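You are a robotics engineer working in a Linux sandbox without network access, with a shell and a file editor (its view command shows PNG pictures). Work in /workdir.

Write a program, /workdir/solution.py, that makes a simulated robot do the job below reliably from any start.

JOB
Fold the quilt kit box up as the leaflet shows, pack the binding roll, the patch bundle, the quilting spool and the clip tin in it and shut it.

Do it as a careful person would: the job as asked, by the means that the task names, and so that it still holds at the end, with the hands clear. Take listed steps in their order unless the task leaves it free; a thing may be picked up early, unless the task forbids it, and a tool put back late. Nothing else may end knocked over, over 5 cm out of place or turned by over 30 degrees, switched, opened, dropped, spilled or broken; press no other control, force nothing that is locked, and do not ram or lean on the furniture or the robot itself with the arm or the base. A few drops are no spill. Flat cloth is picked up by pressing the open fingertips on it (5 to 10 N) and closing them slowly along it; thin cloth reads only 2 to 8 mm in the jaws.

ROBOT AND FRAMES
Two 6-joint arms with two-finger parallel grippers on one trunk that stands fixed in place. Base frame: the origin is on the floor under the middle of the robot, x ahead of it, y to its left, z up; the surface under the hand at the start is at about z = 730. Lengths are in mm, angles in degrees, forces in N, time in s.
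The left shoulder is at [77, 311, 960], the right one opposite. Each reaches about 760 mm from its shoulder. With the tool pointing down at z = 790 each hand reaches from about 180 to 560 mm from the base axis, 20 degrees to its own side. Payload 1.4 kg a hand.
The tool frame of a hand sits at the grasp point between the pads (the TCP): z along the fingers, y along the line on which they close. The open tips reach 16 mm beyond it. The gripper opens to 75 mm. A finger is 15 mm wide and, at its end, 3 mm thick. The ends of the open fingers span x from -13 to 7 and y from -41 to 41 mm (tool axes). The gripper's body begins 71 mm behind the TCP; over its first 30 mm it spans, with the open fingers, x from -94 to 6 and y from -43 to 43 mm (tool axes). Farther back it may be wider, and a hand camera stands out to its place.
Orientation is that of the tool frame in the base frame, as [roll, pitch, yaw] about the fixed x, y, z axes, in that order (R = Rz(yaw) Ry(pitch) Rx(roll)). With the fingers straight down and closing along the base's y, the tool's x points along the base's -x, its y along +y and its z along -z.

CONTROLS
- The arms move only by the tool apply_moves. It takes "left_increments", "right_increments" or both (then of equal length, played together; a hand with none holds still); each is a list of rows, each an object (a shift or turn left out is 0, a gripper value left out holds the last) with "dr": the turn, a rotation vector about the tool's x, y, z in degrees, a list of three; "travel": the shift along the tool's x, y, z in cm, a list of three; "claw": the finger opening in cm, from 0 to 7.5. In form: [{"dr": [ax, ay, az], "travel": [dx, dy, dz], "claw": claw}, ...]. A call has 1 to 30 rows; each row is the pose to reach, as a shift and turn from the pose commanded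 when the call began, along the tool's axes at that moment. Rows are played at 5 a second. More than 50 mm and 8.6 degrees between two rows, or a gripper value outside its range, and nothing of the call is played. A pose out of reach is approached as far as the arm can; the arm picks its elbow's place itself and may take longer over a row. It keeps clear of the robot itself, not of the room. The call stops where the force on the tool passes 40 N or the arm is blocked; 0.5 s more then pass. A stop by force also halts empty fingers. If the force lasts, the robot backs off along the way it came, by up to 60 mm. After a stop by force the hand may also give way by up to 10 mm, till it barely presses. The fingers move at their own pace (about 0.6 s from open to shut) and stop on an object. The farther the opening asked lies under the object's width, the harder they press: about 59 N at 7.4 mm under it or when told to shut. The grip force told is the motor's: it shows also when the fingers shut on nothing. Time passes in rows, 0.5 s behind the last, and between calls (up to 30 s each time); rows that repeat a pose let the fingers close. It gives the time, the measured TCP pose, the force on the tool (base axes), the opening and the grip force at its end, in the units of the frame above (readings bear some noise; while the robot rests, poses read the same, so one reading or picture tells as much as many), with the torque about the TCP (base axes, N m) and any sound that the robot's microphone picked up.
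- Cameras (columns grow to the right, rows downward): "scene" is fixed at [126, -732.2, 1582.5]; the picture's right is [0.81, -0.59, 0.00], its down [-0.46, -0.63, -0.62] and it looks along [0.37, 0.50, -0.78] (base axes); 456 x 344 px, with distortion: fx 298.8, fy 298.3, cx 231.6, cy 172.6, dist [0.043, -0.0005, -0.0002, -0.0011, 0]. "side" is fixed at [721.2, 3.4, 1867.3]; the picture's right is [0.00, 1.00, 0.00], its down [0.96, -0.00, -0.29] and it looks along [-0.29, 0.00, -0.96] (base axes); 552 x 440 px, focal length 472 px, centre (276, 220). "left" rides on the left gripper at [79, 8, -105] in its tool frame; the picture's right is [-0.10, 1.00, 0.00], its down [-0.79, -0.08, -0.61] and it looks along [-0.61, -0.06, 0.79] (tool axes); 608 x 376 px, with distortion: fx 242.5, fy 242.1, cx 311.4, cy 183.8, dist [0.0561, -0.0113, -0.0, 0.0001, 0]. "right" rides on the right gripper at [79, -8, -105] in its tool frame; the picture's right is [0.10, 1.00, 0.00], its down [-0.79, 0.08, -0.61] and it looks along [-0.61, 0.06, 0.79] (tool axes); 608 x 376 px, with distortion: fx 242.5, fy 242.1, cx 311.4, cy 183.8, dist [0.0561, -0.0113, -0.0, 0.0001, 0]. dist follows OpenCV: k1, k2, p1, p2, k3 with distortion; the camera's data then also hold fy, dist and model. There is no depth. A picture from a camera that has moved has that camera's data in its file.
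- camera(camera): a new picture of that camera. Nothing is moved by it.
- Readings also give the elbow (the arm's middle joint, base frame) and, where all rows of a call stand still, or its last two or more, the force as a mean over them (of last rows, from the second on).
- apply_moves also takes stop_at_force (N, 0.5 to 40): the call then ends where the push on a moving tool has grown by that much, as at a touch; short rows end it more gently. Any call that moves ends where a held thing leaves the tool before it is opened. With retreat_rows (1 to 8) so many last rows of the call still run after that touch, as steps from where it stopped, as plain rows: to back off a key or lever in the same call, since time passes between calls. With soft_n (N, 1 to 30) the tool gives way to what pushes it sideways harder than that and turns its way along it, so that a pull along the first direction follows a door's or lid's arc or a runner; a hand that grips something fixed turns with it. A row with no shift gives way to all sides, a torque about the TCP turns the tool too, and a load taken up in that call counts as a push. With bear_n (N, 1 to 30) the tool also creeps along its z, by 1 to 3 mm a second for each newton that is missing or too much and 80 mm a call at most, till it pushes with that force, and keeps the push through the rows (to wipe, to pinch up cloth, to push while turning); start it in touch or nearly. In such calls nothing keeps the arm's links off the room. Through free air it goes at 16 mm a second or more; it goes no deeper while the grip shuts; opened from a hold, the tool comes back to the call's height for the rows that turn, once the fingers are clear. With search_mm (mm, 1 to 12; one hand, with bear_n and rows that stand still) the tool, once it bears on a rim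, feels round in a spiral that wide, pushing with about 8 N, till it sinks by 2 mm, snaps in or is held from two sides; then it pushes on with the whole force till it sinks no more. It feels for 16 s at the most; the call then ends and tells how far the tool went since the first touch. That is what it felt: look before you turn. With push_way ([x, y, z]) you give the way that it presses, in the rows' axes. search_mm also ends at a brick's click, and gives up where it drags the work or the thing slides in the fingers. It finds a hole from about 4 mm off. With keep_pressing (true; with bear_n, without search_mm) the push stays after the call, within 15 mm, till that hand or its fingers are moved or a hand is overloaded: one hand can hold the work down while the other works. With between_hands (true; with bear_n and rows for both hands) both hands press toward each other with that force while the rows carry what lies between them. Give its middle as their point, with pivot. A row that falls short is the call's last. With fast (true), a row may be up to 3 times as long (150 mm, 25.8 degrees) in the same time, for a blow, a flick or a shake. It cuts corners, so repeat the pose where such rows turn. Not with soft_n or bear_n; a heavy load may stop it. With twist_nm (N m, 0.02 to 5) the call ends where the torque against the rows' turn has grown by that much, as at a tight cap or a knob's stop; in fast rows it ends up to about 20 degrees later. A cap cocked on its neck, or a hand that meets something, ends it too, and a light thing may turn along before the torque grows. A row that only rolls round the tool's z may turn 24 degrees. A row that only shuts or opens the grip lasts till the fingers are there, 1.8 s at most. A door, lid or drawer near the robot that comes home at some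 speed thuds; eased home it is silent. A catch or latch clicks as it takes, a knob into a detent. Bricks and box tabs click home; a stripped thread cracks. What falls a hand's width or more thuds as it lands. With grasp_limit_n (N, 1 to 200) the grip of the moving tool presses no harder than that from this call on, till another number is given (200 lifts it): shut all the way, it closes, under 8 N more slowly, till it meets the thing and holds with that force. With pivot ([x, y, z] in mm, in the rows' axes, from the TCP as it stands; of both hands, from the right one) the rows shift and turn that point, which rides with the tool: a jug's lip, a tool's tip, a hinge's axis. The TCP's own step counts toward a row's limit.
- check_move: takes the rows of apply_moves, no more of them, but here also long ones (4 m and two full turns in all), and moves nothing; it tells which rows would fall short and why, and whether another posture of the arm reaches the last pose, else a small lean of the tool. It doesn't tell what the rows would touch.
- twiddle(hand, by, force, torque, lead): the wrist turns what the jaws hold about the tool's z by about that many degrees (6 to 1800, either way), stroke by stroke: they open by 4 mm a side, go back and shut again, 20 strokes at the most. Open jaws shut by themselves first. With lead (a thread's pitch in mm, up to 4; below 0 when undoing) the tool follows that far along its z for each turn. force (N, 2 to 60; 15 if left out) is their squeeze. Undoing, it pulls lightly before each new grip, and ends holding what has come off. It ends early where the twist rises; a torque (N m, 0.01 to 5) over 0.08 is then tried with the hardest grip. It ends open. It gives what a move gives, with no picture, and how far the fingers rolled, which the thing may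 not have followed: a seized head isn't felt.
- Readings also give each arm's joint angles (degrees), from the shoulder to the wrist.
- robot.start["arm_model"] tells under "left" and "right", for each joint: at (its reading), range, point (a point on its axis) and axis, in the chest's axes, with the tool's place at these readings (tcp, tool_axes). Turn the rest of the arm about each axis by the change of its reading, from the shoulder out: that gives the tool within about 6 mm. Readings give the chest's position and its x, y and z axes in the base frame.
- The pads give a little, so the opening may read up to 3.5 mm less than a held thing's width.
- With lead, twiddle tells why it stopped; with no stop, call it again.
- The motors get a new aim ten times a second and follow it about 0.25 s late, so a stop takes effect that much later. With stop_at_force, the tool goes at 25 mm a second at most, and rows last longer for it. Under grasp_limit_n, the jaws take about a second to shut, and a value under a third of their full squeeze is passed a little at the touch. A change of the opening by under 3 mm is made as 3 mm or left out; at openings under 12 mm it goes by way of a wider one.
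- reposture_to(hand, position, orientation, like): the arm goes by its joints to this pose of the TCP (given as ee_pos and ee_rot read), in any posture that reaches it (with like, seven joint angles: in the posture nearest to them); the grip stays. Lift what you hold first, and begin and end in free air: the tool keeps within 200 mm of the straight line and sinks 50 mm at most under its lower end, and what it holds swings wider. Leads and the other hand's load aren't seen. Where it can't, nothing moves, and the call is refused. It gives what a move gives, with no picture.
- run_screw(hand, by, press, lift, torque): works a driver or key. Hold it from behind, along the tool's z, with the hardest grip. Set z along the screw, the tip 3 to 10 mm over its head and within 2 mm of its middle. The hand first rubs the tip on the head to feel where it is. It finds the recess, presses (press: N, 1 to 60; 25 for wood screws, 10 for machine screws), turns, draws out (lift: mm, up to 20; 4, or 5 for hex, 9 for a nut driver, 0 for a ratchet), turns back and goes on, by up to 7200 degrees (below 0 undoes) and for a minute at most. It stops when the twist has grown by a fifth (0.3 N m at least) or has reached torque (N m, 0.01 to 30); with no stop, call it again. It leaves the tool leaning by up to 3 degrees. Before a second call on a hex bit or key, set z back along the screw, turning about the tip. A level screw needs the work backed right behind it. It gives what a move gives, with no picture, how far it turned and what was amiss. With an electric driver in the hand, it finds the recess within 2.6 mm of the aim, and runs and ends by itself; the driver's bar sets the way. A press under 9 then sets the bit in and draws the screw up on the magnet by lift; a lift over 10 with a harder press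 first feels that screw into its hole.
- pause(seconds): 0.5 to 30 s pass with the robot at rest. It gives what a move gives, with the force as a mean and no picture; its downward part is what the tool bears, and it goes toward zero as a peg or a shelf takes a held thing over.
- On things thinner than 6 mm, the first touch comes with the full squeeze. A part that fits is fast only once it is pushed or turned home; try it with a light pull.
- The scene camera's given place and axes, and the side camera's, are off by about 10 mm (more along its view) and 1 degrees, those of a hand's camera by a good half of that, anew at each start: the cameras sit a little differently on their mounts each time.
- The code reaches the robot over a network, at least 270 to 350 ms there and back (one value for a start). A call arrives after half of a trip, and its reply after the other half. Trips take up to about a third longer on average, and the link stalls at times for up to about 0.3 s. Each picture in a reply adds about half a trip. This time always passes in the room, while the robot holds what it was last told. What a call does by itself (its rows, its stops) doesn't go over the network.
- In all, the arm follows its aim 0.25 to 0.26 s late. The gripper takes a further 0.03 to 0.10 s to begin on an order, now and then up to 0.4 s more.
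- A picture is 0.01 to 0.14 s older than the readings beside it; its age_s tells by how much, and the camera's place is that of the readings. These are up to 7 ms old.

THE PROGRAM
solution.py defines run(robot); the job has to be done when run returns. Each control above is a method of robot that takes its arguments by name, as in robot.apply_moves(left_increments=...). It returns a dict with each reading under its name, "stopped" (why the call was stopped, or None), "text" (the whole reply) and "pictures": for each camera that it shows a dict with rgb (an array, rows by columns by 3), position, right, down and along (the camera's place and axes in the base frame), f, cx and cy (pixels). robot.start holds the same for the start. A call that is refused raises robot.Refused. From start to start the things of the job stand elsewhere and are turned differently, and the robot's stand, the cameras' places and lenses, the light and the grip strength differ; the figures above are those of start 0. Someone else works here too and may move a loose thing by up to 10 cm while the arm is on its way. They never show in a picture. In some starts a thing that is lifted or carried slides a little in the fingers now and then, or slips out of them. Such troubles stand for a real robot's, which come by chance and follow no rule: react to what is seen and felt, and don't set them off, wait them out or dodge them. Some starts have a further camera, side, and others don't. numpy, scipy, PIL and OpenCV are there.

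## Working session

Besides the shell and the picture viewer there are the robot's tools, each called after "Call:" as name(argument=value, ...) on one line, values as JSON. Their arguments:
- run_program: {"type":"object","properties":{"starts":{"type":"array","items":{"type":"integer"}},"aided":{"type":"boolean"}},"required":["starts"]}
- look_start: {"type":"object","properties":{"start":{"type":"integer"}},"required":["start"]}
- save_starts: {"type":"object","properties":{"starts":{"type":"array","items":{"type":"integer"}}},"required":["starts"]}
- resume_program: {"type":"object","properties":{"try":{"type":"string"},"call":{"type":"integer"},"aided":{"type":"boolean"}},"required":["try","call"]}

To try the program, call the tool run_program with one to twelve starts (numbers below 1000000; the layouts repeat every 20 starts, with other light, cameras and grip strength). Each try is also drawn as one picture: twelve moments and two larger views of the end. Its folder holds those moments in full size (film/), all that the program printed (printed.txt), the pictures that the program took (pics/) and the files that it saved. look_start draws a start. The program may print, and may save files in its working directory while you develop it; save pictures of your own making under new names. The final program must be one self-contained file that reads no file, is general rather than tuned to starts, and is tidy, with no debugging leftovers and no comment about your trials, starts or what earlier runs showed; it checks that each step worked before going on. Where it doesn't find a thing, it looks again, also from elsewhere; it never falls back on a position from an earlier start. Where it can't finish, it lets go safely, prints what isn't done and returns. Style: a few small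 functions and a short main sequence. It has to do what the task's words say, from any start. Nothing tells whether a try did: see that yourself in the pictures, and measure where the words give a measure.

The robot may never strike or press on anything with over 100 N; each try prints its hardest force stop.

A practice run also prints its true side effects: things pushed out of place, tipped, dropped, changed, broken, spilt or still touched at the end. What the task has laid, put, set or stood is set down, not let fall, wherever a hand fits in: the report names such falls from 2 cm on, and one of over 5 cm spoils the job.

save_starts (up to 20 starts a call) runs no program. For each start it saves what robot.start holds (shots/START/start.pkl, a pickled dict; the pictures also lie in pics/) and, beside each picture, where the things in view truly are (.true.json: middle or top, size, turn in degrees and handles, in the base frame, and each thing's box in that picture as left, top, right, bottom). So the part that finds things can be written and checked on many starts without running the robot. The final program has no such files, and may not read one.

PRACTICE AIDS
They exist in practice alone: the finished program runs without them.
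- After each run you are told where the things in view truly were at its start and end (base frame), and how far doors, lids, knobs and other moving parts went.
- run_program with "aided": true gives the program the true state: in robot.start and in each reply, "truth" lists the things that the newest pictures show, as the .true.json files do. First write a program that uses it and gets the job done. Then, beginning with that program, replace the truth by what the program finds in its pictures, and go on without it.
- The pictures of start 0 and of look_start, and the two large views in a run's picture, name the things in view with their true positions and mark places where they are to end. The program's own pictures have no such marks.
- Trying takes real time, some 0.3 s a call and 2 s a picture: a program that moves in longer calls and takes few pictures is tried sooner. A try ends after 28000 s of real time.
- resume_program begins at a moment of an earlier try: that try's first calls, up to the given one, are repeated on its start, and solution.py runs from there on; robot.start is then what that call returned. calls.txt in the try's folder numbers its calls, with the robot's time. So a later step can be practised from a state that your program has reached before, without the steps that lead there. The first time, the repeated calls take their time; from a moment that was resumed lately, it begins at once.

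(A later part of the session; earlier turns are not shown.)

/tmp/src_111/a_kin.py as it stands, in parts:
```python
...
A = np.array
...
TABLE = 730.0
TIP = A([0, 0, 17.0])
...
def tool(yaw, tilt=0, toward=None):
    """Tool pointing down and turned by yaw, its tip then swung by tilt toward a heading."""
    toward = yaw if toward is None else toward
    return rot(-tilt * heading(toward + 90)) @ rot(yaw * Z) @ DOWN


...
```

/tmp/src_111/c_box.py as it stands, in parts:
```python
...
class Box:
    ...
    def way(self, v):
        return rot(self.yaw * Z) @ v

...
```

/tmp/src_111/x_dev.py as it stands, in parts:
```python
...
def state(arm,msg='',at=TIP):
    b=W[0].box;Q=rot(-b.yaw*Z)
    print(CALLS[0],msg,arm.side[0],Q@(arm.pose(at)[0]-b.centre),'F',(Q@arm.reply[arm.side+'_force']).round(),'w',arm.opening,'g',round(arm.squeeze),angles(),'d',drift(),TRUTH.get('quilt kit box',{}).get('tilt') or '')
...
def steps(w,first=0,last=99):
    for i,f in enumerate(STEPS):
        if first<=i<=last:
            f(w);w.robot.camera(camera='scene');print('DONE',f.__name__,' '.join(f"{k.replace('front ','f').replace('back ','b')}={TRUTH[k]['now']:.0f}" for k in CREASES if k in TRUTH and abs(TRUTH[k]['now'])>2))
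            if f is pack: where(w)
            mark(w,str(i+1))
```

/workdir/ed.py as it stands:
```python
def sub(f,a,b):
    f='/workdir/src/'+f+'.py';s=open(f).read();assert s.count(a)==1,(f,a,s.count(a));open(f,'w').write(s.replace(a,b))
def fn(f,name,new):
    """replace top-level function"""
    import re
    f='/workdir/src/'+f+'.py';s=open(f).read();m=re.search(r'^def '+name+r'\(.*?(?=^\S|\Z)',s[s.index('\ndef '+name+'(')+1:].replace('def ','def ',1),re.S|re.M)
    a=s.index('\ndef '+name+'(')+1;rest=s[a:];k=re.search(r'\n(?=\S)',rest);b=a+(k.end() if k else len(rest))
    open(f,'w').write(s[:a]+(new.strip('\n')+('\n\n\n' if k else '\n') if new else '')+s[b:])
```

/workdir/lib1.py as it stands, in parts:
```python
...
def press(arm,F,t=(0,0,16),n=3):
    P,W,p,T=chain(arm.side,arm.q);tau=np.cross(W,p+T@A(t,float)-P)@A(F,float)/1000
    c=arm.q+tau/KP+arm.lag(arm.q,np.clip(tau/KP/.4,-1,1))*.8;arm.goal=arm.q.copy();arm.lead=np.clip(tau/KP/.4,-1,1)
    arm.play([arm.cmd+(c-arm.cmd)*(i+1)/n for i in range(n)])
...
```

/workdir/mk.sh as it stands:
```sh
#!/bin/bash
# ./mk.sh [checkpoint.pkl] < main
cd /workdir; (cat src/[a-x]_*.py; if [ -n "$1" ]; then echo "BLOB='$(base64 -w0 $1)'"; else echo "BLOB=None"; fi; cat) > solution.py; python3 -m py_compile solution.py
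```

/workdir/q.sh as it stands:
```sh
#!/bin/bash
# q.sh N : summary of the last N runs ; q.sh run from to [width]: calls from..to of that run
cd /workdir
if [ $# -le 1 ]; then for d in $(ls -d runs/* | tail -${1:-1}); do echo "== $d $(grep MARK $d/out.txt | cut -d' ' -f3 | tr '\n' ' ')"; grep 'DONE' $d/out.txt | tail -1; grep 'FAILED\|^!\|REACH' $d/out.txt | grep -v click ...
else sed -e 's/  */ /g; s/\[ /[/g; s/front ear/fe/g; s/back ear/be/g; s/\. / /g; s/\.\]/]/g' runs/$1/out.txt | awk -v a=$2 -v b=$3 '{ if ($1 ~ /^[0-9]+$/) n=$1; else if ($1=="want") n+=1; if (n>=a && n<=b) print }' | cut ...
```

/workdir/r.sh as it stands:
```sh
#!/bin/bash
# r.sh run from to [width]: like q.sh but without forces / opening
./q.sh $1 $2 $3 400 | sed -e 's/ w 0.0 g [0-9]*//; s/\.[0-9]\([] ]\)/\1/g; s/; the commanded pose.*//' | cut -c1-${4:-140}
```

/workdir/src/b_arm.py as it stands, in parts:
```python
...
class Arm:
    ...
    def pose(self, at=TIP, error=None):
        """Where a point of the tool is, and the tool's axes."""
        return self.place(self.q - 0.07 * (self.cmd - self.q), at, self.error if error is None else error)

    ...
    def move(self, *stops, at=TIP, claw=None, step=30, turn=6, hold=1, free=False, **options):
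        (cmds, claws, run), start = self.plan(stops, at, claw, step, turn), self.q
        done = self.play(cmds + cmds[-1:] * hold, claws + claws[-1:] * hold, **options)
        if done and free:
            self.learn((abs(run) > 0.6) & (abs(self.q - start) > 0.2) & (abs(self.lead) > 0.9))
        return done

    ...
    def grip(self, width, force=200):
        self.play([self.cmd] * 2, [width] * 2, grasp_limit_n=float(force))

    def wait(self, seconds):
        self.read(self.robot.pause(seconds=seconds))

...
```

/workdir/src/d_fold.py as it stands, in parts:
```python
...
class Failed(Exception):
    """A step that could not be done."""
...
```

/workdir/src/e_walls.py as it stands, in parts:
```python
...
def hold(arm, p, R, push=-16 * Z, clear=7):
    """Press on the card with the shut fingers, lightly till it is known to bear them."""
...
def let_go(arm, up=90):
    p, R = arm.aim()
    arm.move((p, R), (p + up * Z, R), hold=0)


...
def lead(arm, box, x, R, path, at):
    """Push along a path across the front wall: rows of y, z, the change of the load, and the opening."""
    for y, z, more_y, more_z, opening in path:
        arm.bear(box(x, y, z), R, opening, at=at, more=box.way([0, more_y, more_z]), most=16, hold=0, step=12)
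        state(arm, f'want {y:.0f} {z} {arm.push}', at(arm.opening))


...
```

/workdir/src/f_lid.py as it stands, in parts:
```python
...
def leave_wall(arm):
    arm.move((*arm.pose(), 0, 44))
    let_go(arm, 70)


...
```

```bash
cd /workdir
cat > t.py <<'E'
from ed import *
fn('e_walls','lock_front','''
def seat_tabs(world, p, R):
    """Ease and shut the grip on the rolled wall, and draw it down ever harder, till its tabs click."""
    arm, clicks = world.right, world.clicks()
    for force in (8, 8, 14, 22, 26, 30, 30):
        arm.grip(13)
        arm.grip(0, 20)
        arm.move((p, R, -force * Z), hold=force // 3, claw=0, grasp_limit_n=23)
        state(arm, f'press {force}')
        arm.move((p, R, -Z))
        if world.clicks() > clicks:
            return True
    return False


def lock_front(world):
    """Close the rolled wall in the right hand, and press it down with the left till its tabs are in their slots."""
    left, right, box = world.left, world.right, world.box
    R, Q = tool(box.yaw, -12), tool(-165, 46, -86)
    lead(right, box, 18, R, [(86, 24, 0, 0, 33), (86, 22, 0, 1, 27), (86, 22, 0, 1, 20), (86, 22, 0, 1, 13)],
         lambda opening: TIP + opening / 2 * Y)
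    right.grip(0, 20)
    state(right, 'shut')
    p = right.pose()[0]
    right.move((p, R, -6 * Z))
    ridge = A([p[0], p[1], TABLE + 54])
    beside = ridge + box.way([max(-86, 318 - ridge[0]), -14, -2])
    hold(left, beside, Q, -23 * Z, 20)
    right.move((p, R, -Z))
    seated = seat_tabs(world, p, R)
    let_go(left, 20)
    left.move((beside + box.way([0, 104, 62]), Q))
    leave_wall(right)
    if not seated:
        raise Failed('the front wall does not lock')
    hold(right, ridge - box.way([18, 1, 0]), tool(box.yaw + 75), -29 * Z)
    right.wait(8)
    state(right, 'ridge')
    let_go(right, 30)
''')
E
python3 t.py; ./mk.sh <<'E'
def main(w): steps(w)
E
```

```text
(no output)
```

Call:
run_program(starts=[0,2,4,5,11,8], aided=true)

```text
start 0: the program ran to its end; ended at 1342 s after 653 calls; force stops 0; side effects: none; picture: runs/116_start0/film.png
truly, at the start (base frame, mm): quilt kit box middle [444.0, -227.0, 731.0], turned 164.0 degrees; binding roll middle [417.0, 138.0, 753.0], turned -14.0 degrees; quilt kit box inside top [444.0, -229.0, 733.0], turned 164.0 degrees; patch bundle middle [510.0, 242.0, 749.0], turned -10.0 degrees; quilting spool middle [493.0, 146.0, 755.0], turned -14.0 degrees; clip tin middle [436.0, 238.0, 747.0], turned -17.0 degrees; quilt kit box right front ear middle [361.0, -88.0, 731.0], turned to -0.0 degrees (shut 90.0, open 0.0); quilt kit box right side middle [330.0, -194.0, 731.0], turned to 0.0 degrees (shut 90.0, open 0.0); quilt kit box front wall middle [475.0, -122.0, 731.0], turned to -0.0 degrees (shut 90.0, open 0.0); quilt kit box wall top middle [483.0, -95.0, 731.0], turned to -0.0 degrees (shut 90.0, open 0.0); quilt kit box inner wall middle [491.0, -68.0, 731.0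], turned to -0.0 degrees (shut 90.0, open 0.0); quilt kit box right back ear middle [300.0, -298.0, 731.0], turned to 0.0 degrees (shut 90.0, open 0.0); quilt kit box back wall middle [413.0, -332.0, 731.0], turned to -0.0 degrees (shut 90.0, open 0.0); quilt kit box left front ear middle [589.0, -155.0, 731.0], turned to -0.0 degrees (shut 90.0, open 0.0); quilt kit box left side middle [558.0, -261.0, 731.0], turned to 0.0 degrees (shut 90.0, open 0.0); quilt kit box left back ear middle [527.0, -365.0, 731.0], turned to 0.0 degrees (shut 90.0, open 0.0)
truly, at the end (base frame, mm): quilt kit box middle [367.0, -108.0, 731.0], turned 179.0 degrees; binding roll middle [329.0, -146.0, 748.0], turned -51.0 degrees; quilt kit box inside top [367.0, -109.0, 733.0], turned 179.0 degrees; patch bundle middle [404.0, -77.0, 744.0], turned -91.0 degrees; quilting spool middle [398.0, -142.0, 750.0], turned -50.0 degrees; clip tin middle [330.0, -78.0, 742.0], turned -1.0 degrees; quilt kit box right lid wing middle [278.0, -111.0, 759.0], turned to 89.5 degrees (shut 90.0, open 0.0); quilt kit box right side middle [274.0, -106.0, 757.0], turned to 90.5 degrees (shut 90.0, open 0.0); quilt kit box lid middle [367.0, -115.0, 778.0], turned to 94.7 degrees (shut 90.0, open 0.0); quilt kit box right back ear middle [301.0, -187.0, 756.0], turned to 89.8 degrees (shut 90.0, open 0.0); quilt kit box wall top middle [369.0, -27.0, 782.0], turned to 83.6 degrees (shut 90.0, open 0.0); quilt kit box back wall middle [366.0, -193.0, 757.0], turned to 87.6 degrees (shut 90.0, open 0.0); quilt kit box right front ear middle [305.0, -26.0, 756.0], turned to 89.6 degrees (shut 90.0, open 0.0); quilt kit box inner wall middle [369.0, -30.0, 758.0], turned to 95.6 degrees (shut 90.0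, open 0.0); quilt kit box lid flap middle [369.0, -35.0, 754.0], turned to 85.0 degrees (shut 90.0, open 0.0); quilt kit box front wall middle [369.0, -23.0, 757.0], turned to 89.5 degrees (shut 90.0, open 0.0)
truly, parts that move: quilt kit box right front ear turns from 90 (shut) to 0 (open) degrees: -0 at the start, -35.6 to 167.2 on the way, 89.6 at the end; quilt kit box right side turns from 90 (shut) to 0 (open) degrees: 0 at the start, 0 to 149.9 on the way, 90.5 at the end; quilt kit box front wall turns from 90 (shut) to 0 (open) degrees: -0 at the start, -0.1 to 90.6 on the way, 89.5 at the end; quilt kit box wall top turns from 90 (shut) to 0 (open) degrees: -0 at the start, -0.3 to 90.1 on the way, 83.6 at the end; quilt kit box inner wall turns from 90 (shut) to 0 (open) degrees: -0 at the start, -0 to 127.9 on the way, 95.6 at the end; quilt kit box right back ear turns from 90 (shut) to 0 (open) degrees: 0 at the start, -36.1 to 172 on the way, 89.8 at the end; quilt kit box back wall turns from 90 (shut) to 0 (open) degrees: -0 at the start, -0.4 to 90.5 on the way, 87.6 at the end; quilt kit box left front ear turns from 90 (shut) to 0 (open) degrees: -0 at the start, -44 to 172 on the way, 89.6 at the end

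start 2: the program ran to its end; ended at 1105 s after 528 calls; force stops 0; side effects: kit box front is still touched; kit box inner is still touched; picture: runs/116_start2/film.png
truly, at the start (base frame, mm): quilt kit box middle [454.0, -306.0, 731.0], turned -174.0 degrees; binding roll middle [410.0, 123.0, 753.0], turned -115.0 degrees; quilt kit box inside top [454.0, -308.0, 733.0], turned -174.0 degrees; patch bundle middle [496.0, 13.0, 749.0], turned -111.0 degrees; quilting spool middle [404.0, 46.0, 755.0], turned -115.0 degrees; clip tin middle [505.0, 86.0, 747.0], turned -118.0 degrees; quilt kit box right side middle [336.0, -319.0, 731.0], turned to 0.0 degrees (shut 90.0, open 0.0); quilt kit box right front ear middle [324.0, -210.0, 731.0], turned to -0.0 degrees (shut 90.0, open 0.0); quilt kit box front wall middle [442.0, -198.0, 731.0], turned to -0.0 degrees (shut 90.0, open 0.0); quilt kit box wall top middle [439.0, -169.0, 731.0], turned to -0.0 degrees (shut 90.0, open 0.0); quilt kit box inner wall middle [436.0, -142.0, 731.0], turned to -0.0 degrees (shut 90.0, open 0.0); quilt kit box right back ear middle [347.0, -427.0, 731.0], turned to 0.0 degrees (shut 90.0, open 0.0); quilt kit box back wall middle [465.0, -415.0, 731.0], turned to -0.0 degrees (shut 90.0, open 0.0); quilt kit box left side middle [572.0, -294.0, 731.0], turned to 0.0 degrees (shut 90.0, open 0.0); quilt kit box left front ear middle [560.0, -184.0, 731.0], turned to -0.0 degrees (shut 90.0, open 0.0); quilt kit box left back ear middle [583.0, -402.0, 731.0], turned to 0.0 degrees (shut 90.0, open 0.0)
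truly, at the end (base frame, mm): quilt kit box middle [355.0, -140.0, 732.0], turned 180.0 degrees; binding roll middle [410.0, 123.0, 753.0], turned -115.0 degrees; quilt kit box inside top [355.0, -142.0, 733.0], turned 180.0 degrees; patch bundle middle [496.0, 13.0, 749.0], turned -111.0 degrees; quilting spool middle [404.0, 46.0, 755.0], turned -115.0 degrees; clip tin middle [505.0, 86.0, 747.0], turned -118.0 degrees; quilt kit box right front ear middle [292.0, -59.0, 756.0], turned to 89.6 degrees (shut 90.0, open 0.0); quilt kit box inner wall middle [356.0, -63.0, 757.0], turned to 94.9 degrees (shut 90.0, open 0.0); quilt kit box front wall middle [356.0, -56.0, 757.0], turned to 90.0 degrees (shut 90.0, open 0.0); quilt kit box wall top middle [356.0, -60.0, 782.0], turned to 85.6 degrees (shut 90.0, open 0.0); quilt kit box right side middle [262.0, -140.0, 757.0], turned to 90.5 degrees (shut 90.0, open 0.0); quilt kit box left front ear middle [420.0, -60.0, 757.0], turned to 89.6 degrees (shut 90.0, open 0.0); quilt kit box right back ear middle [290.0, -219.0, 756.0], turned to 93.1 degrees (shut 90.0, open 0.0); quilt kit box left side middle [449.0, -141.0, 757.0], turned to 90.0 degrees (shut 90.0, open 0.0); quilt kit box back wall middle [355.0, -249.0, 731.0], turned to 0.0 degrees (shut 90.0, open 0.0); quilt kit box left back ear middle [420.0, -220.0, 756.0], turned to 91.8 degrees (shut 90.0, open 0.0)
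truly, parts that move: quilt kit box right side turns from 90 (shut) to 0 (open) degrees: 0 at the start, 0 to 148.5 on the way, 90.5 at the end; quilt kit box right front ear turns from 90 (shut) to 0 (open) degrees: -0 at the start, -29.3 to 166.1 on the way, 89.6 at the end; quilt kit box front wall turns from 90 (shut) to 0 (open) degrees: -0 at the start, -0.1 to 90.6 on the way, 90 at the end; quilt kit box wall top turns from 90 (shut) to 0 (open) degrees: -0 at the start, -0.3 to 90.2 on the way, 85.6 at the end; quilt kit box inner wall turns from 90 (shut) to 0 (open) degrees: -0 at the start, -0 to 130.3 on the way, 94.9 at the end; quilt kit box right back ear turns from 90 (shut) to 0 (open) degrees: 0 at the start, -29.8 to 171.7 on the way, 93.1 at the end; quilt kit box back wall turns from 90 (shut) to 0 (open) degrees: -0 at the start, -0.3 to 0.6 on the way, 0 at the end; quilt kit box left side turns from 90 (shut) to 0 (open) degrees: 0 at the start, 0 to 151.8 on the way, 90 at the end
FAILED the box does not stay in sight

start 4: the program ran to its end; ended at 1407 s after 714 calls; force stops 0; side effects: none; picture: runs/116_start4/film.png
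truly, at the start (base frame, mm): quilt kit box middle [360.0, -199.0, 731.0], turned 173.0 degrees; binding roll middle [342.0, 88.0, 753.0], turned 45.0 degrees; quilt kit box inside top [360.0, -200.0, 733.0], turned 173.0 degrees; patch bundle middle [300.0, 221.0, 749.0], turned 49.0 degrees; quilting spool middle [374.0, 158.0, 755.0], turned 45.0 degrees; clip tin middle [266.0, 157.0, 747.0], turned 42.0 degrees; parts board middle [321.0, 155.0, 734.0], turned 45.0 degrees; quilt kit box right side middle [242.0, -184.0, 731.0], turned to 0.0 degrees (shut 90.0, open 0.0); quilt kit box right front ear middle [256.0, -75.0, 731.0], turned to -0.0 degrees (shut 90.0, open 0.0); quilt kit box front wall middle [373.0, -90.0, 731.0], turned to -0.0 degrees (shut 90.0, open 0.0); quilt kit box wall top middle [377.0, -62.0, 731.0], turned to -0.0 degrees (shut 90.0, open 0.0); quilt kit box inner wall middle [380.0, -34.0, 731.0], turned to -0.0 degrees (shut 90.0, open 0.0); quilt kit box right back ear middle [230.0, -292.0, 731.0], turned to 0.0 degrees (shut 90.0, open 0.0); quilt kit box back wall middle [347.0, -307.0, 731.0], turned to -0.0 degrees (shut 90.0, open 0.0); quilt kit box left side middle [478.0, -213.0, 731.0], turned to 0.0 degrees (shut 90.0, open 0.0); quilt kit box left front ear middle [491.0, -104.0, 731.0], turned to -0.0 degrees (shut 90.0, open 0.0)
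truly, at the end (base frame, mm): quilt kit box middle [368.0, -110.0, 731.0], turned -180.0 degrees; binding roll middle [335.0, -144.0, 748.0], turned 15.0 degrees; quilt kit box inside top [368.0, -112.0, 733.0], turned -180.0 degrees; patch bundle middle [406.0, -78.0, 744.0], turned -89.0 degrees; quilting spool middle [406.0, -143.0, 750.0], turned 12.0 degrees; clip tin middle [331.0, -79.0, 742.0], turned 0.0 degrees; quilt kit box right lid wing middle [279.0, -115.0, 759.0], turned to 89.8 degrees (shut 90.0, open 0.0); quilt kit box right side middle [275.0, -111.0, 757.0], turned to 90.1 degrees (shut 90.0, open 0.0); quilt kit box lid middle [368.0, -116.0, 778.0], turned to 93.7 degrees (shut 90.0, open 0.0); quilt kit box right back ear middle [303.0, -190.0, 756.0], turned to 91.9 degrees (shut 90.0, open 0.0); quilt kit box wall top middle [368.0, -29.0, 782.0], turned to 83.1 degrees (shut 90.0, open 0.0); quilt kit box back wall middle [369.0, -195.0, 757.0], turned to 88.6 degrees (shut 90.0, open 0.0); quilt kit box right front ear middle [303.0, -30.0, 756.0], turned to 89.6 degrees (shut 90.0, open 0.0); quilt kit box inner wall middle [368.0, -33.0, 758.0], turned to 96.0 degrees (shut 90.0, open 0.0); quilt kit box lid flap middle [368.0, -37.0, 754.0], turned to 86.2 degrees (shut 90.0, open 0.0); quilt kit box front wall middle [368.0, -26.0, 757.0], turned to 89.5 degrees (shut 90.0, open 0.0)
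truly, parts that move: quilt kit box right side turns from 90 (shut) to 0 (open) degrees: 0 at the start, 0 to 149.6 on the way, 90.1 at the end; quilt kit box right front ear turns from 90 (shut) to 0 (open) degrees: -0 at the start, -34.3 to 167.4 on the way, 89.6 at the end; quilt kit box front wall turns from 90 (shut) to 0 (open) degrees: -0 at the start, -0.1 to 90.6 on the way, 89.5 at the end; quilt kit box wall top turns from 90 (shut) to 0 (open) degrees: -0 at the start, -0.3 to 89.6 on the way, 83.1 at the end; quilt kit box inner wall turns from 90 (shut) to 0 (open) degrees: -0 at the start, -0 to 129.9 on the way, 96 at the end; quilt kit box right back ear turns from 90 (shut) to 0 (open) degrees: 0 at the start, -34.8 to 171.6 on the way, 91.9 at the end; quilt kit box back wall turns from 90 (shut) to 0 (open) degrees: -0 at the start, -0.3 to 90.5 on the way, 88.6 at the end; quilt kit box left side turns from 90 (shut) to 0 (open) degrees: 0 at the start, 0 to 151.5 on the way, 89.6 at the end

start 5: the program ran to its end; ended at 620 s after 316 calls; force stops 0; side effects: none; picture: runs/116_start5/film.png
truly, at the start (base frame, mm): quilt kit box middle [393.0, -274.0, 731.0], turned 164.0 degrees; binding roll middle [449.0, 57.0, 753.0], turned 119.0 degrees; quilt kit box inside top [392.0, -276.0, 733.0], turned 164.0 degrees; patch bundle middle [310.0, 54.0, 749.0], turned 123.0 degrees; quilting spool middle [391.0, 108.0, 755.0], turned 119.0 degrees; clip tin middle [362.0, 3.0, 747.0], turned 116.0 degrees; quilt kit box right side middle [279.0, -242.0, 731.0], turned to 0.0 degrees (shut 90.0, open 0.0); quilt kit box right front ear middle [308.0, -137.0, 731.0], turned to -0.0 degrees (shut 90.0, open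 0.0); quilt kit box right back ear middle [250.0, -347.0, 731.0], turned to 0.0 degrees (shut 90.0, open 0.0); quilt kit box front wall middle [422.0, -169.0, 731.0], turned to -0.0 degrees (shut 90.0, open 0.0); quilt kit box back wall middle [363.0, -380.0, 731.0], turned to -0.0 degrees (shut 90.0, open 0.0); quilt kit box wall top middle [430.0, -142.0, 731.0], turned to -0.0 degrees (shut 90.0, open 0.0); quilt kit box inner wall middle [437.0, -115.0, 731.0], turned to -0.0 degrees (shut 90.0, open 0.0); quilt kit box left side middle [507.0, -306.0, 731.0], turned to 0.0 degrees (shut 90.0, open 0.0); quilt kit box right lid wing middle [230.0, -454.0, 731.0], turned to 0.0 degrees (shut 90.0, open 0.0); quilt kit box left front ear middle [537.0, -200.0, 731.0], turned to -0.0 degrees (shut 90.0, open 0.0)
truly, at the end (base frame, mm): quilt kit box middle [379.0, -281.0, 731.0], turned -179.0 degrees; binding roll middle [449.0, 56.0, 753.0], turned 120.0 degrees; quilt kit box inside top [379.0, -283.0, 733.0], turned -179.0 degrees; patch bundle middle [310.0, 50.0, 749.0], turned 124.0 degrees; quilting spool middle [390.0, 105.0, 755.0], turned 120.0 degrees; clip tin middle [364.0, 0.0, 747.0], turned 117.0 degrees; quilt kit box inner wall middle [377.0, -157.0, 800.0], turned to 25.8 degrees (shut 90.0, open 0.0); quilt kit box wall top middle [377.0, -164.0, 774.0], turned to 0.3 degrees (shut 90.0, open 0.0); quilt kit box left front ear middle [450.0, -195.0, 764.0], turned to 80.6 degrees (shut 90.0, open 0.0); quilt kit box front wall middle [377.0, -181.0, 751.0], turned to 51.7 degrees (shut 90.0, open 0.0); quilt kit box right front ear middle [311.0, -199.0, 759.0], turned to 85.7 degrees (shut 90.0, open 0.0); quilt kit box left side middle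 [479.0, -280.0, 756.0], turned to 73.6 degrees (shut 90.0, open 0.0); quilt kit box right side middle [283.0, -282.0, 757.0], turned to 84.1 degrees (shut 90.0, open 0.0); parts board middle [379.0, 53.0, 734.0], turned 120.0 degrees; quilt kit box left back ear middle [455.0, -371.0, 763.0], turned to 68.5 degrees (shut 90.0, open 0.0); quilt kit box right back ear middle [310.0, -372.0, 759.0], turned to 70.5 degrees (shut 90.0, open 0.0)
truly, parts that move: quilt kit box right side turns from 90 (shut) to 0 (open) degrees: 0 at the start, 0 to 148.9 on the way, 84.1 at the end; quilt kit box right front ear turns from 90 (shut) to 0 (open) degrees: -0 at the start, -31 to 167 on the way, 85.7 at the end; quilt kit box right back ear turns from 90 (shut) to 0 (open) degrees: 0 at the start, -31.6 to 141.1 on the way, 70.5 at the end; quilt kit box front wall turns from 90 (shut) to 0 (open) degrees: -0 at the start, -0.1 to 93 on the way, 51.7 at the end; quilt kit box back wall turns from 90 (shut) to 0 (open) degrees: -0 at the start, -2.9 to 0.7 on the way, -1.4 at the end; quilt kit box wall top turns from 90 (shut) to 0 (open) degrees: -0 at the start, -4.9 to 11.5 on the way, 0.3 at the end; quilt kit box inner wall turns from 90 (shut) to 0 (open) degrees: -0 at the start, -0 to 77.1 on the way, 25.8 at the end; quilt kit box left side turns from 90 (shut) to 0 (open) degrees: 0 at the start, 0 to 151.7 on the way, 73.6 at the end
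FAILED the front wall does not lock

start 11: the program ran to its end; ended at 231 s after 154 calls; force stops 0; side effects: none; picture: runs/116_start11/film.png
truly, at the start (base frame, mm): quilt kit box middle [354.0, -296.0, 731.0], turned -174.0 degrees; binding roll middle [389.0, 32.0, 753.0], turned 100.0 degrees; quilt kit box inside top [354.0, -298.0, 733.0], turned -174.0 degrees; patch bundle middle [256.0, 74.0, 749.0], turned 104.0 degrees; quilting spool middle [350.0, 99.0, 755.0], turned 100.0 degrees; clip tin middle [290.0, 9.0, 747.0], turned 97.0 degrees; parts board middle [323.0, 53.0, 734.0], turned 100.0 degrees; quilt kit box front wall middle [342.0, -187.0, 731.0], turned to -0.0 degrees (shut 90.0, open 0.0); quilt kit box wall top middle [340.0, -159.0, 731.0], turned to -0.0 degrees (shut 90.0, open 0.0); quilt kit box inner wall middle [337.0, -131.0, 731.0], turned to -0.0 degrees (shut 90.0, open 0.0); quilt kit box right front ear middle [224.0, -198.0, 731.0], turned to -0.0 degrees (shut 90.0, open 0.0); quilt kit box left front ear middle [460.0, -174.0, 731.0], turned to -0.0 degrees (shut 90.0, open 0.0); quilt kit box right side middle [235.0, -308.0, 731.0], turned to 0.0 degrees (shut 90.0, open 0.0); quilt kit box left side middle [472.0, -284.0, 731.0], turned to 0.0 degrees (shut 90.0, open 0.0); quilt kit box back wall middle [365.0, -405.0, 731.0], turned to -0.0 degrees (shut 90.0, open 0.0); quilt kit box right back ear middle [247.0, -416.0, 731.0], turned to 0.0 degrees (shut 90.0, open 0.0)
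truly, at the end (base frame, mm): quilt kit box middle [354.0, -296.0, 732.0], turned -174.0 degrees; binding roll middle [389.0, 32.0, 753.0], turned 100.0 degrees; quilt kit box inside top [354.0, -298.0, 733.0], turned -174.0 degrees; patch bundle middle [256.0, 74.0, 749.0], turned 104.0 degrees; quilting spool middle [350.0, 99.0, 755.0], turned 100.0 degrees; clip tin middle [290.0, 9.0, 747.0], turned 97.0 degrees; quilt kit box right side middle [236.0, -308.0, 732.0], turned to 0.0 degrees (shut 90.0, open 0.0); quilt kit box right back ear middle [247.0, -416.0, 732.0], turned to 0.0 degrees (shut 90.0, open 0.0); quilt kit box right front ear middle [225.0, -199.0, 732.0], turned to 0.0 degrees (shut 90.0, open 0.0); quilt kit box back wall middle [365.0, -405.0, 732.0], turned to 0.0 degrees (shut 90.0, open 0.0); quilt kit box front wall middle [343.0, -187.0, 732.0], turned to 0.0 degrees (shut 90.0, open 0.0); quilt kit box right lid wing middle [268.0, -522.0, 732.0], turned to 0.0 degrees (shut 90.0, open 0.0); quilt kit box wall top middle [340.0, -159.0, 732.0], turned to 0.0 degrees (shut 90.0, open 0.0); quilt kit box inner wall middle [337.0, -131.0, 732.0], turned to 0.0 degrees (shut 90.0, open 0.0); quilt kit box lid middle [376.0, -508.0, 732.0], turned to -0.0 degrees (shut 90.0, open 0.0); quilt kit box left side middle [472.0, -284.0, 732.0], turned to 0.0 degrees (shut 90.0, open 0.0)
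truly, parts that move: quilt kit box front wall turns from 90 (shut) to 0 (open) degrees: -0 at the start, -0 to -0 on the way, 0 at the end; quilt kit box wall top turns from 90 (shut) to 0 (open) degrees: -0 at the start, -0 to -0 on the way, 0 at the end; quilt kit box inner wall turns from 90 (shut) to 0 (open) degrees: -0 at the start, -0 to -0 on the way, 0 at the end; quilt kit box right front ear turns from 90 (shut) to 0 (open) degrees: -0 at the start, -0 to -0 on the way, 0 at the end; quilt kit box left front ear turns from 90 (shut) to 0 (open) degrees: -0 at the start, -0 to -0 on the way, 0 at the end; quilt kit box right side turns from 90 (shut) to 0 (open) degrees: 0 at the start, 0 to 0 on the way, 0 at the end; quilt kit box left side turns from 90 (shut) to 0 (open) degrees: 0 at the start, 0 to 0 on the way, 0 at the end; quilt kit box back wall turns from 90 (shut) to 0 (open) degrees: -0 at the start, -0 to -0 on the way, 0 at the end
FAILED the side- does not come up

start 8: the program ran to its end; ended at 1431 s after 713 calls; force stops 0; side effects: none; picture: runs/116_start8/film.png
truly, at the start (base frame, mm): quilt kit box middle [470.0, -60.0, 731.0], turned 167.0 degrees; binding roll middle [412.0, 268.0, 753.0], turned -42.0 degrees; quilt kit box inside top [469.0, -61.0, 733.0], turned 167.0 degrees; patch bundle middle [543.0, 318.0, 749.0], turned -38.0 degrees; quilting spool middle [484.0, 240.0, 755.0], turned -42.0 degrees; clip tin middle [476.0, 348.0, 747.0], turned -45.0 degrees; quilt kit box right side middle [354.0, -33.0, 731.0], turned to 0.0 degrees (shut 90.0, open 0.0); quilt kit box right back ear middle [330.0, -139.0, 731.0], turned to 0.0 degrees (shut 90.0, open 0.0); quilt kit box right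 front ear middle [379.0, 74.0, 731.0], turned to -0.0 degrees (shut 90.0, open 0.0); quilt kit box right lid wing middle [315.0, -246.0, 731.0], turned to 0.0 degrees (shut 90.0, open 0.0); parts board middle [477.0, 293.0, 734.0], turned -42.0 degrees; quilt kit box back wall middle [445.0, -166.0, 731.0], turned to -0.0 degrees (shut 90.0, open 0.0); quilt kit box front wall middle [494.0, 47.0, 731.0], turned to -0.0 degrees (shut 90.0, open 0.0); quilt kit box lid middle [422.0, -267.0, 731.0], turned to 0.0 degrees (shut 90.0, open 0.0); quilt kit box wall top middle [501.0, 75.0, 731.0], turned to -0.0 degrees (shut 90.0, open 0.0); quilt kit box inner wall middle [507.0, 102.0, 731.0], turned to -0.0 degrees (shut 90.0, open 0.0)
truly, at the end (base frame, mm): quilt kit box middle [370.0, -106.0, 731.0], turned 179.0 degrees; binding roll middle [332.0, -144.0, 748.0], turned -77.0 degrees; quilt kit box inside top [370.0, -108.0, 733.0], turned 179.0 degrees; patch bundle middle [405.0, -80.0, 744.0], turned -91.0 degrees; quilting spool middle [406.0, -142.0, 750.0], turned -93.0 degrees; clip tin middle [332.0, -80.0, 742.0], turned 179.0 degrees; quilt kit box right lid wing middle [262.0, -107.0, 788.0], turned to -18.6 degrees (shut 90.0, open 0.0); quilt kit box right side middle [276.0, -105.0, 757.0], turned to 89.1 degrees (shut 90.0, open 0.0); quilt kit box lid middle [370.0, -112.0, 782.0], turned to 90.3 degrees (shut 90.0, open 0.0); quilt kit box right back ear middle [303.0, -186.0, 757.0], turned to 89.6 degrees (shut 90.0, open 0.0); quilt kit box wall top middle [371.0, -25.0, 782.0], turned to 82.2 degrees (shut 90.0, open 0.0); quilt kit box back wall middle [369.0, -191.0, 757.0], turned to 89.5 degrees (shut 90.0, open 0.0); quilt kit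 box right front ear middle [306.0, -25.0, 757.0], turned to 89.6 degrees (shut 90.0, open 0.0); quilt kit box lid flap middle [371.0, -33.0, 761.0], turned to 89.8 degrees (shut 90.0, open 0.0); quilt kit box inner wall middle [371.0, -29.0, 758.0], turned to 96.9 degrees (shut 90.0, open 0.0); quilt kit box front wall middle [371.0, -22.0, 757.0], turned to 89.5 degrees (shut 90.0, open 0.0)
truly, parts that move: quilt kit box right side turns from 90 (shut) to 0 (open) degrees: 0 at the start, 0 to 149.1 on the way, 89.1 at the end; quilt kit box right back ear turns from 90 (shut) to 0 (open) degrees: 0 at the start, -32.7 to 160 on the way, 89.6 at the end; quilt kit box right front ear turns from 90 (shut) to 0 (open) degrees: -0 at the start, -32.2 to 167.9 on the way, 89.6 at the end; quilt kit box right lid wing turns from 90 (shut) to 0 (open) degrees: 0 at the start, -18.6 to 77.6 on the way, -18.6 at the end; quilt kit box back wall turns from 90 (shut) to 0 (open) degrees: -0 at the start, -0.1 to 90.5 on the way, 89.5 at the end; quilt kit box front wall turns from 90 (shut) to 0 (open) degrees: -0 at the start, -0.2 to 90.6 on the way, 89.5 at the end; quilt kit box lid turns from 90 (shut) to 0 (open) degrees: 0 at the start, -0.5 to 90.4 on the way, 90.3 at the end; quilt kit box wall top turns from 90 (shut) to 0 (open) degrees: -0 at the start, -0.3 to 89.3 on the way, 82.2 at the end
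```

```bash
cd /workdir; ./q.sh 6; grep -h DONE runs/116_start0/out.txt runs/116_start8/out.txt
```

```text
== runs/116_start0 116 187 228 264 304 442 514 602 653 
DONE shut_lid front=90 top=84 inner=96 back=88 lid=95 tuck=85 side-=90 fear-=90 bear-=90 wing-=90 side+=90 fear+=90 bear+=90 wing+=90
! 268 right ['stopped in row 1 (right hand): the held thing left the tool; the commanded pose is now the measured one']
! refused it found no way there; nothing moved
! 388 right ['stopped in row 11 (right hand): the held thing left the tool; the commanded pose is now the measured one']
REACH right [456.4 -155.4 868.6] [33.3 61.3 45.7 91. 112. -50.3] -1.124401669595187
== runs/116_start11 
! 146 right ["right hand out of reach, approached as far as the arm can: row 1 (row 1: the arm would meet the robot's body; short by 12.0 mm and 1.0 degrees)"]
! 151 right ["right hand out of reach, approached as far as the arm can: row 1 (row 1: the arm would meet the robot's body; short by 11.0 mm and 1.0 degrees)"]
! 152 right ["right hand out of reach, approached as far as the arm can: row 1 (row 1: the arm would meet the robot's body; short by 6.0 mm and 1.0 degrees)"]
! 153 right ["right hand out of reach, approached as far as the arm can: row 1 (row 1: the arm would meet the robot's body; short by 13.0 mm and 1.0 degrees)"]
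FAILED the side- does not come up
== runs/116_start2 117 188 229 267 307 451 
DONE fold_lid_flaps front=89 top=86 inner=93 tuck=53 side-=89 fear-=90 bear-=74 wing-=89 side+=91 fear+=90 bear+=69 wing+=90
! 496 right ['right hand out of reach, approached as far as the arm can: row 11 (row 11: the arm would meet the other arm; short by 8.0 mm and 2.0 degrees)', 'stopped in 
! 505 right ['right hand out of reach, approached as far as the arm can: row 11 (row 11: the arm would meet the other arm; short by 21.0 mm and 6.0 degrees)', 'stopped in
! 514 right ['right hand out of reach, approached as far as the arm can: row 11 (row 11: the arm would meet the other arm; short by 20.0 mm and 6.0 degrees)', 'stopped in
! 523 right ['right hand out of reach, approached as far as the arm can: row 11 (row 11: the arm would meet the other arm; short by 21.0 mm and 6.0 degrees)', 'stopped in
FAILED the box does not stay in sight
== runs/116_start4 170 241 283 319 358 507 579 663 714 
DONE shut_lid front=90 top=83 inner=96 back=89 lid=94 tuck=86 side-=90 fear-=90 bear-=92 wing-=90 side+=90 fear+=90 bear+=90 wing+=89
! 451 right ['stopped in row 11 (right hand): the held thing left the tool; the commanded pose is now the measured one']
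! 494 right ['stopped in row 11 (right hand): the held thing left the tool; the commanded pose is now the measured one']
REACH right [453.9 -156.8 868.6] [33.9 58.6 50.4 86.5 111. -52.3] 0.49132314469471794
REACH left [399. -150.9 823.2] [51.3 75.4 15.5 71.2 77.2 -40.1] 0.11812279780076551
REACH left [398.9 -150.8 823.2] [51.3 75.4 15.5 71.3 77.2 -40.1] 0.11822848892859383
== runs/116_start5 118 190 230 268 
DONE fold_front_ears inner=36 side-=85 fear-=86 bear-=72 side+=85 fear+=84 bear+=70
! 106 right ['stopped in row 11 (right hand): the held thing left the tool; the commanded pose is now the measured one']
! 272 right ['stopped in row 1 (right hand): the held thing left the tool; the commanded pose is now the measured one']
FAILED the front wall does not lock
== runs/116_start8 146 218 258 294 334 495 565 662 713 
DONE shut_lid front=90 top=82 inner=97 back=90 lid=90 tuck=90 side-=89 fear-=90 bear-=90 wing-=-19 side+=89 fear+=90 bear+=90 wing+=90
! 522 right ['right hand out of reach, approached as far as the arm can: row 1 (row 1: the arm would meet the other arm; short by 4.0 mm and 0.0 degrees)']
! 523 right ['right hand out of reach, approached as far as the arm can: row 1 (row 1: the arm would meet the other arm; short by 7.0 mm and 1.0 degrees)']
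REACH right [461.1 -149.4 868.6] [34.3 62.2 43.5 91. 111.9 -54.5] -2.5281316240520937
REACH left [405.4 -143.6 826.1] [50.3 74.2 16.9 71.5 75.7 -40.7] 0.2569985022224728
REACH left [405.4 -143.6 826.1] [50.3 74.2 16.9 71.6 75.7 -40.7] 0.2569971650974594
DONE fold_sides side-=89 fear-=-18 bear-=-18 side+=90 fear+=-23 bear+=-24
DONE fold_back_ears inner=34 side-=85 fear-=-18 bear-=71 side+=89 fear+=-23 bear+=68
DONE fold_front_ears inner=34 side-=84 fear-=86 bear-=71 side+=87 fear+=91 bear+=68
DONE fold_front front=89 top=89 inner=90 side-=89 fear-=90 bear-=71 side+=90 fear+=90 bear+=68
DONE fold_lid_flaps front=89 top=87 inner=92 tuck=57 side-=89 fear-=90 bear-=70 wing-=90 side+=90 fear+=90 bear+=68 wing+=90
DONE fold_back front=90 top=84 inner=95 back=31 tuck=57 side-=90 fear-=90 bear-=92 wing-=90 side+=90 fear+=90 bear+=90 wing+=90
DONE pack front=90 top=84 inner=95 back=31 tuck=57 side-=90 fear-=90 bear-=92 wing-=90 side+=90 fear+=90 bear+=90 wing+=90
DONE shut_lid front=90 top=84 inner=96 back=88 lid=95 tuck=85 side-=90 fear-=90 bear-=90 wing-=90 side+=90 fear+=90 bear+=90 wing+=90
DONE fold_sides side-=87 fear-=-16 bear-=-16 side+=89 fear+=-21 bear+=-21
DONE fold_back_ears inner=34 side-=84 fear-=-16 bear-=74 side+=87 fear+=-21 bear+=70
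DONE fold_front_ears inner=34 side-=85 fear-=86 bear-=74 side+=86 fear+=90 bear+=70
DONE fold_front front=89 top=88 inner=91 side-=89 fear-=90 bear-=73 side+=89 fear+=90 bear+=70
DONE fold_lid_flaps front=89 top=86 inner=93 tuck=57 side-=89 fear-=90 bear-=73 wing-=31 side+=89 fear+=90 bear+=69 wing+=89
DONE fold_back front=90 top=82 inner=97 back=31 tuck=56 side-=90 fear-=90 bear-=88 wing-=31 side+=89 fear+=90 bear+=88 wing+=90
DONE pack front=90 top=82 inner=97 back=31 tuck=56 side-=90 fear-=90 bear-=88 wing-=31 side+=89 fear+=90 bear+=88 wing+=90
DONE shut_lid front=90 top=82 inner=97 back=90 lid=90 tuck=90 side-=89 fear-=90 bear-=90 wing-=-19 side+=89 fear+=90 bear+=90 wing+=90
```

```bash
cd /workdir && ./r.sh 116_start11 10 62 150
```

```text
12 look r 101 0 [364 -294 7] moved [-55 -104 19] d [-10 -1 -1] 
15 look r 98 0 [357 -294 5] moved [-6 -0 -1] d [-3 -1 0] 
18 look r 113 0 [357 -294 5] moved [-0 0 0] d [-3 -2 0] 
21 look r 85 0 [358 -294 5] moved [0 -0 -0] d [-4 -1 0] 
24 look r 127 0 [358 -293 5] moved [-0 0 0] d [-4 -2 -0 ] 
28 hold r [21 -70 4] F [1 1 10] d [0 0 0] 
29 hold r [21 -70 4] F [1 1 11] d [0 0 0] 
30 slide 5 r [20 -69 4] F [-8 2 10] d [0 0 0] 
31 slide 10 r [20 -69 4] F [-10 2 12] d [0 0 0] 
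35 look r 139 0 [357 -293 5] moved [-10 0 -0] d [0 -0 0] 
39 hold r [19 -70 3] F [1 -2 10] d [0 -0 0] 
40 hold r [19 -70 3] F [1 -0 12] d [0 -0 0] 
41 slide 5 r [18 -70 3] F [-8 -0 10] d [0 -0 0] 
42 slide 11 r [18 -70 3] F [-9 0 11] d [0 -0 0] 
46 look r 137 0 [358 -293 5] moved [-10 0 0] d [-0 -0 -0 ] 
52 hold r [18 -69 3] F [1 -0 10] d [-0 -0 -0 ] 
53 hold r [18 -68 3] F [-1 -0 12] d [-0 -0 -0 ] 
54 slide 5 r [18 -68 3] F [-7 -0 10] d [-0 -0 -0 ] 
55 slide 10 r [17 -68 3] F [-9 0 10] d [-0 -0 -0 ] 
59 look r 139 0 [358 -293 5] moved [-10 0 0] d [-0 -0 -0 ] 
```

```bash
cd /workdir && ./r.sh 116_start5 231 290 150
```

```text
236 start l [-53 193 10] F [1 -1 6] d [1 -0 -0] 
238 want 178 7 [0 -0 -0] l [-56 173 11] F [-1 5 3] d [0 -0 -0] 
239 want 171 9 [0 -4 -1] l [-56 173 9] F [-3 10 5] d [0 -0 -0] 
240 want 166 16 [0 -4 -0] l [-55 157 23] F [1 3 -1] top=5 inner=56 d [0 -0 -0] 
241 want 157 24 [0 -2 -0] l [-54 150 30] F [-2 4 -4] front=3 top=7 inner=60 d [0 -0 -0] 
242 want 143 35 [0 -1 0] l [-54 149 29] F [-1 4 -3] inner=62 d [0 -0 -0] 
243 want 134 46 [-0 -2 1] l [-54 147 34] F [1 5 -5] front=8 d [0 -0 -0] 
244 want 123 55 [-0 -3 1] l [-54 137 42] F [2 2 -0] w 19 g 0 front=15 top=11 inner=69 d [0 -0 -0] 
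245 want 111 62 [-1 -3 -0] l [-51 110 65] F [2 2 5] w 42 g 0 front=35 inner=77 d [0 -0 -0] 
246 want 98 68 [-1 -4 -0] l [-54 95 73] F [2 4 4] w 42 g 0 front=47 inner=75 d [0 -0 -0] 
247 want 84 73 [-0 -5 -2] l [-56 82 80] F [-0 10 5] w 42 g 1 front=60 top=8 inner=69 d [0 -0 -0] 
249 want 72 75 [0 -6 -3] l [-57 64 88] F [-1 8 6] w 42 g 0 front=82 top=3 inner=47 fe-=88 fe+=89 d [1 -1 0] 
250 want 61 75 [1 -8 -6] l [-57 55 89 ] F [-5 15 11] w 42 g 0 front=91 top=2 inner=40 fe-=96 fe+=97 d [1 -1 0] 
251 want 55 70 [2 -8 -10] l [-56 43 89] F [-6 17 17] w 44 g 0 front=92 inner=42 fe-=126 fe+=136 d [1 -5 1] 
252 want 52 62 [2 -6 -11] l [-56 39 87] F [-7 15 21] w 44 g 0 inner=47 fe-=133 fe+=144 d [1 -6 1] 
253 want 52 53 [3 -6 -12 ] l [-55 36 84] F [-8 15 23] w 44 g 0 top=4 inner=51 fe+=146 d [1 -6 1] 
254 want 53 46 [3 -6 -11] l [-53 40 80] F [-9 18 25] w 40 g 0 inner=53 d [1 -6 1] 
255 want 53 46 [4 -6 -11] l [-53 40 79] F [-10 17 24] w 40 g 0 fe-=127 d [1 -6 1] 
256 eased l [-55 45 79] F [-1 5 0] w 40 g 0 front=88 top=5 inner=56 fe-=89 fe+=89 d [2 -6 1] 
264 over r [15 93 68] F [-2 -1 -4] w 43 g 0 front=84 inner=62 d [5 -3 5] 
265 want 93 54 [0 -0 -2] r [17 94 54] F [0 -0 4] w 43 g 1 d [5 -3 5] 
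266 want 92 42 [-0 -0 -4] r [19 94 48] F [-1 -0 6] w 41 g 0 inner=60 d [5 -4 5] 
267 want 90 37 [-0 -0 -7] r [19 93 48] F [-0 1 10] w 41 g 1 d [5 -4 5] 
268 left up l [-37 228 181] F [4 -5 0] w 40 g 0 front=81 top=3 inner=43 d [5 -4 5] 
MARK over 268
269 want 86 24 [-0 -2 -7] r [19 103 28] F [-10 1 10] w 32 g 6 front=58 inner=52 fe-=86 fe+=85 d [14 -20 8 ] 1
270 want 86 22 [-0 -4 -8] r [20 98 30] F [-7 1 11] w 25 g 6 front=66 inner=46 side+=82 d [14 -20 8] 4
271 want 86 22 [-0 -4 -10] r [21 94 32] F [-6 2 12] w 20 g 7 front=73 inner=43 back=-2 side+=81 d [15 -21 8] 8
! 272 right ['stopped in row 1 (right hand): the held thing left the tool
273 want 86 22 [-1 -4 -12] r [24 87 35] F [-2 3 16] w 12 g 8 front=83 top=1 inner=33 fe-=88 side+=78 fe+=88 d [9 -16 4] 11
274 shut r [26 81 36] F [-4 2 17] w 9 g 20 front=87 inner=27 d [5 -12 1] 10
282 hold l [-53 67 58] F [-0 5 12] front=90 top=-4 inner=11 side+=76 fe+=90 d [13 -14 3] 1
283 hold l [-53 69 51] F [-0 5 25] w 0 g 7 d [13 -14 3] 
287 press 8 r [29 79 38] F [-6 -2 9] w 4 g 23 top=-2 d [8 -7 1] 1
```

```bash
cd /workdir && ./r.sh 116_start0 229 290 150
```

```text
234 start l [-54 193 9 ] F [-0 -1 4] d [8 2 -0] 
236 want 178 7 [0 -1 -1] l [-53 176 11] F [-2 5 4] d [8 2 -0] 
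237 want 171 9 [0 -5 -2] l [-53 178 8 ] F [-3 12 7] inner=33 d [8 2 -0] 
238 want 166 16 [0 -7 -2 ] l [-53 177 11 ] F [-0 12 -0] inner=37 d [7 2 -0] 
239 want 157 24 [-0 -5 -0 ] l [-52 149 29 ] F [1 5 -6] front=6 top=7 inner=59 d [7 2 -0] 
240 want 143 35 [-1 -4 0] l [-52 148 32 ] F [2 4 -6] front=10 d [7 2 -0] 
241 want 134 46 [-1 -4 1] l [-60 141 36] F [1 5 -6] front=14 d [5 -1 1] 
242 want 123 55 [-1 -4 0] l [-60 125 49] F [1 5 2] w 19 g 0 front=28 top=12 inner=68 d [5 -1 1] 
243 want 111 62 [-0 -4 -1] l [-58 101 71] F [1 1 5] w 41 g 0 front=56 top=8 inner=54 d [5 -2 1] 
244 want 98 68 [-0 -3 -1] l [-58 92 73] F [2 3 5] w 41 g 0 front=63 d [5 -2 1] 
245 want 84 73 [0 -5 -2] l [-58 84 74] F [-1 7 5] w 41 g 0 front=70 d [5 -2 1] 
247 want 72 75 [0 -5 -2] l [-58 69 76] F [-2 8 5] w 41 g 0 front=83 top=6 inner=48 fe-=88 side+=90 d [6 -2 1] 
248 want 61 75 [1 -6 -3] l [-59 59 76] F [-2 8 5] w 41 g 0 front=90 d [6 -2 1] 
249 want 55 70 [1 -5 -6 ] l [-58 52 70] F [0 4 0] w 44 g 1 top=9 inner=61 fe-=91 d [6 -2 1] 
250 want 52 62 [1 -3 -7] l [-59 49 62] F [-3 7 7] w 44 g 1 top=13 inner=76 d [6 -2 1] 
251 want 52 53 [1 -1 -7] l [-58 47 52] F [-2 7 7] w 44 g 2 inner=98 d [6 -2 1] 
252 want 53 46 [1 -0 -6] l [-57 48 47] F [-2 6 8] w 42 g 1 inner=110 d [6 -2 1] 
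253 want 53 46 [0 0 -5] l [-57 49 46] F [-2 4 6] w 42 g 2 inner=113 d [6 -2 1] 
254 eased l [-57 48 46] F [-2 4 4] w 42 g 2 top=10 d [6 -2 1] 
260 over r [18 92 69] F [-1 1 3] w 44 g 0 d [6 -2 1] 
261 want 93 54 [0 -0 -1] r [16 93 53] F [1 1 4] w 44 g 0 inner=115 d [6 -2 1] 
262 want 92 42 [0 0 -3] r [16 91 45] F [0 0 6] w 41 g 0 inner=123 d [6 -1 1] 
263 want 90 37 [0 0 -5 ] r [17 90 42] F [-0 0 8] w 41 g 0 top=11 d [6 -1 1] 
264 left up l [-36 233 146] F [3 -5 -0] w 41 g 0 d [6 -1 1] 
MARK over 264
265 want 86 24 [0 0 -5] r [17 86 26] F [-9 -3 6] w 33 g 1 inner=128 d [6 -1 1 ] 
266 want 86 22 [0 0 -4] r [18 83 22] F [-7 -4 6] w 27 g 1 top=24 inner=126 side-=87 d [5 -2 -0] 
267 want 86 22 [0 1 -3] r [18 83 22] F [-6 -4 4] w 20 g 2 top=36 inner=123 d [5 -2 -0] 
! 268 right ['stopped in row 1 (right hand): the held thing left the tool
269 want 86 22 [0 1 -3 ] r [18 85 22] F [-9 -5 3] w 12 g 6 top=50 d [5 -1 -0] 
270 shut r [18 80 21] F [-8 -5 4] w 8 g 24 top=56 d [5 -1 -0] 
! refused it found no way there; nothing moved
278 hold l [-49 60 51] F [-1 -1 8] top=59 inner=121 d [5 -0 -0] 
279 hold l [-54 60 47] F [-3 1 23] d [5 -0 -0] 
283 press 8 r [19 80 21 ] F [-7 -3 8] w 8 g 23 top=71 inner=109 side-=88 d [5 -0 -0] 
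! 285 right ['heard: click, click']
287 press 8 r [19 81 20] F [-5 -3 8] w 8 g 30 top=83 inner=98 d [5 -1 -0] 
```

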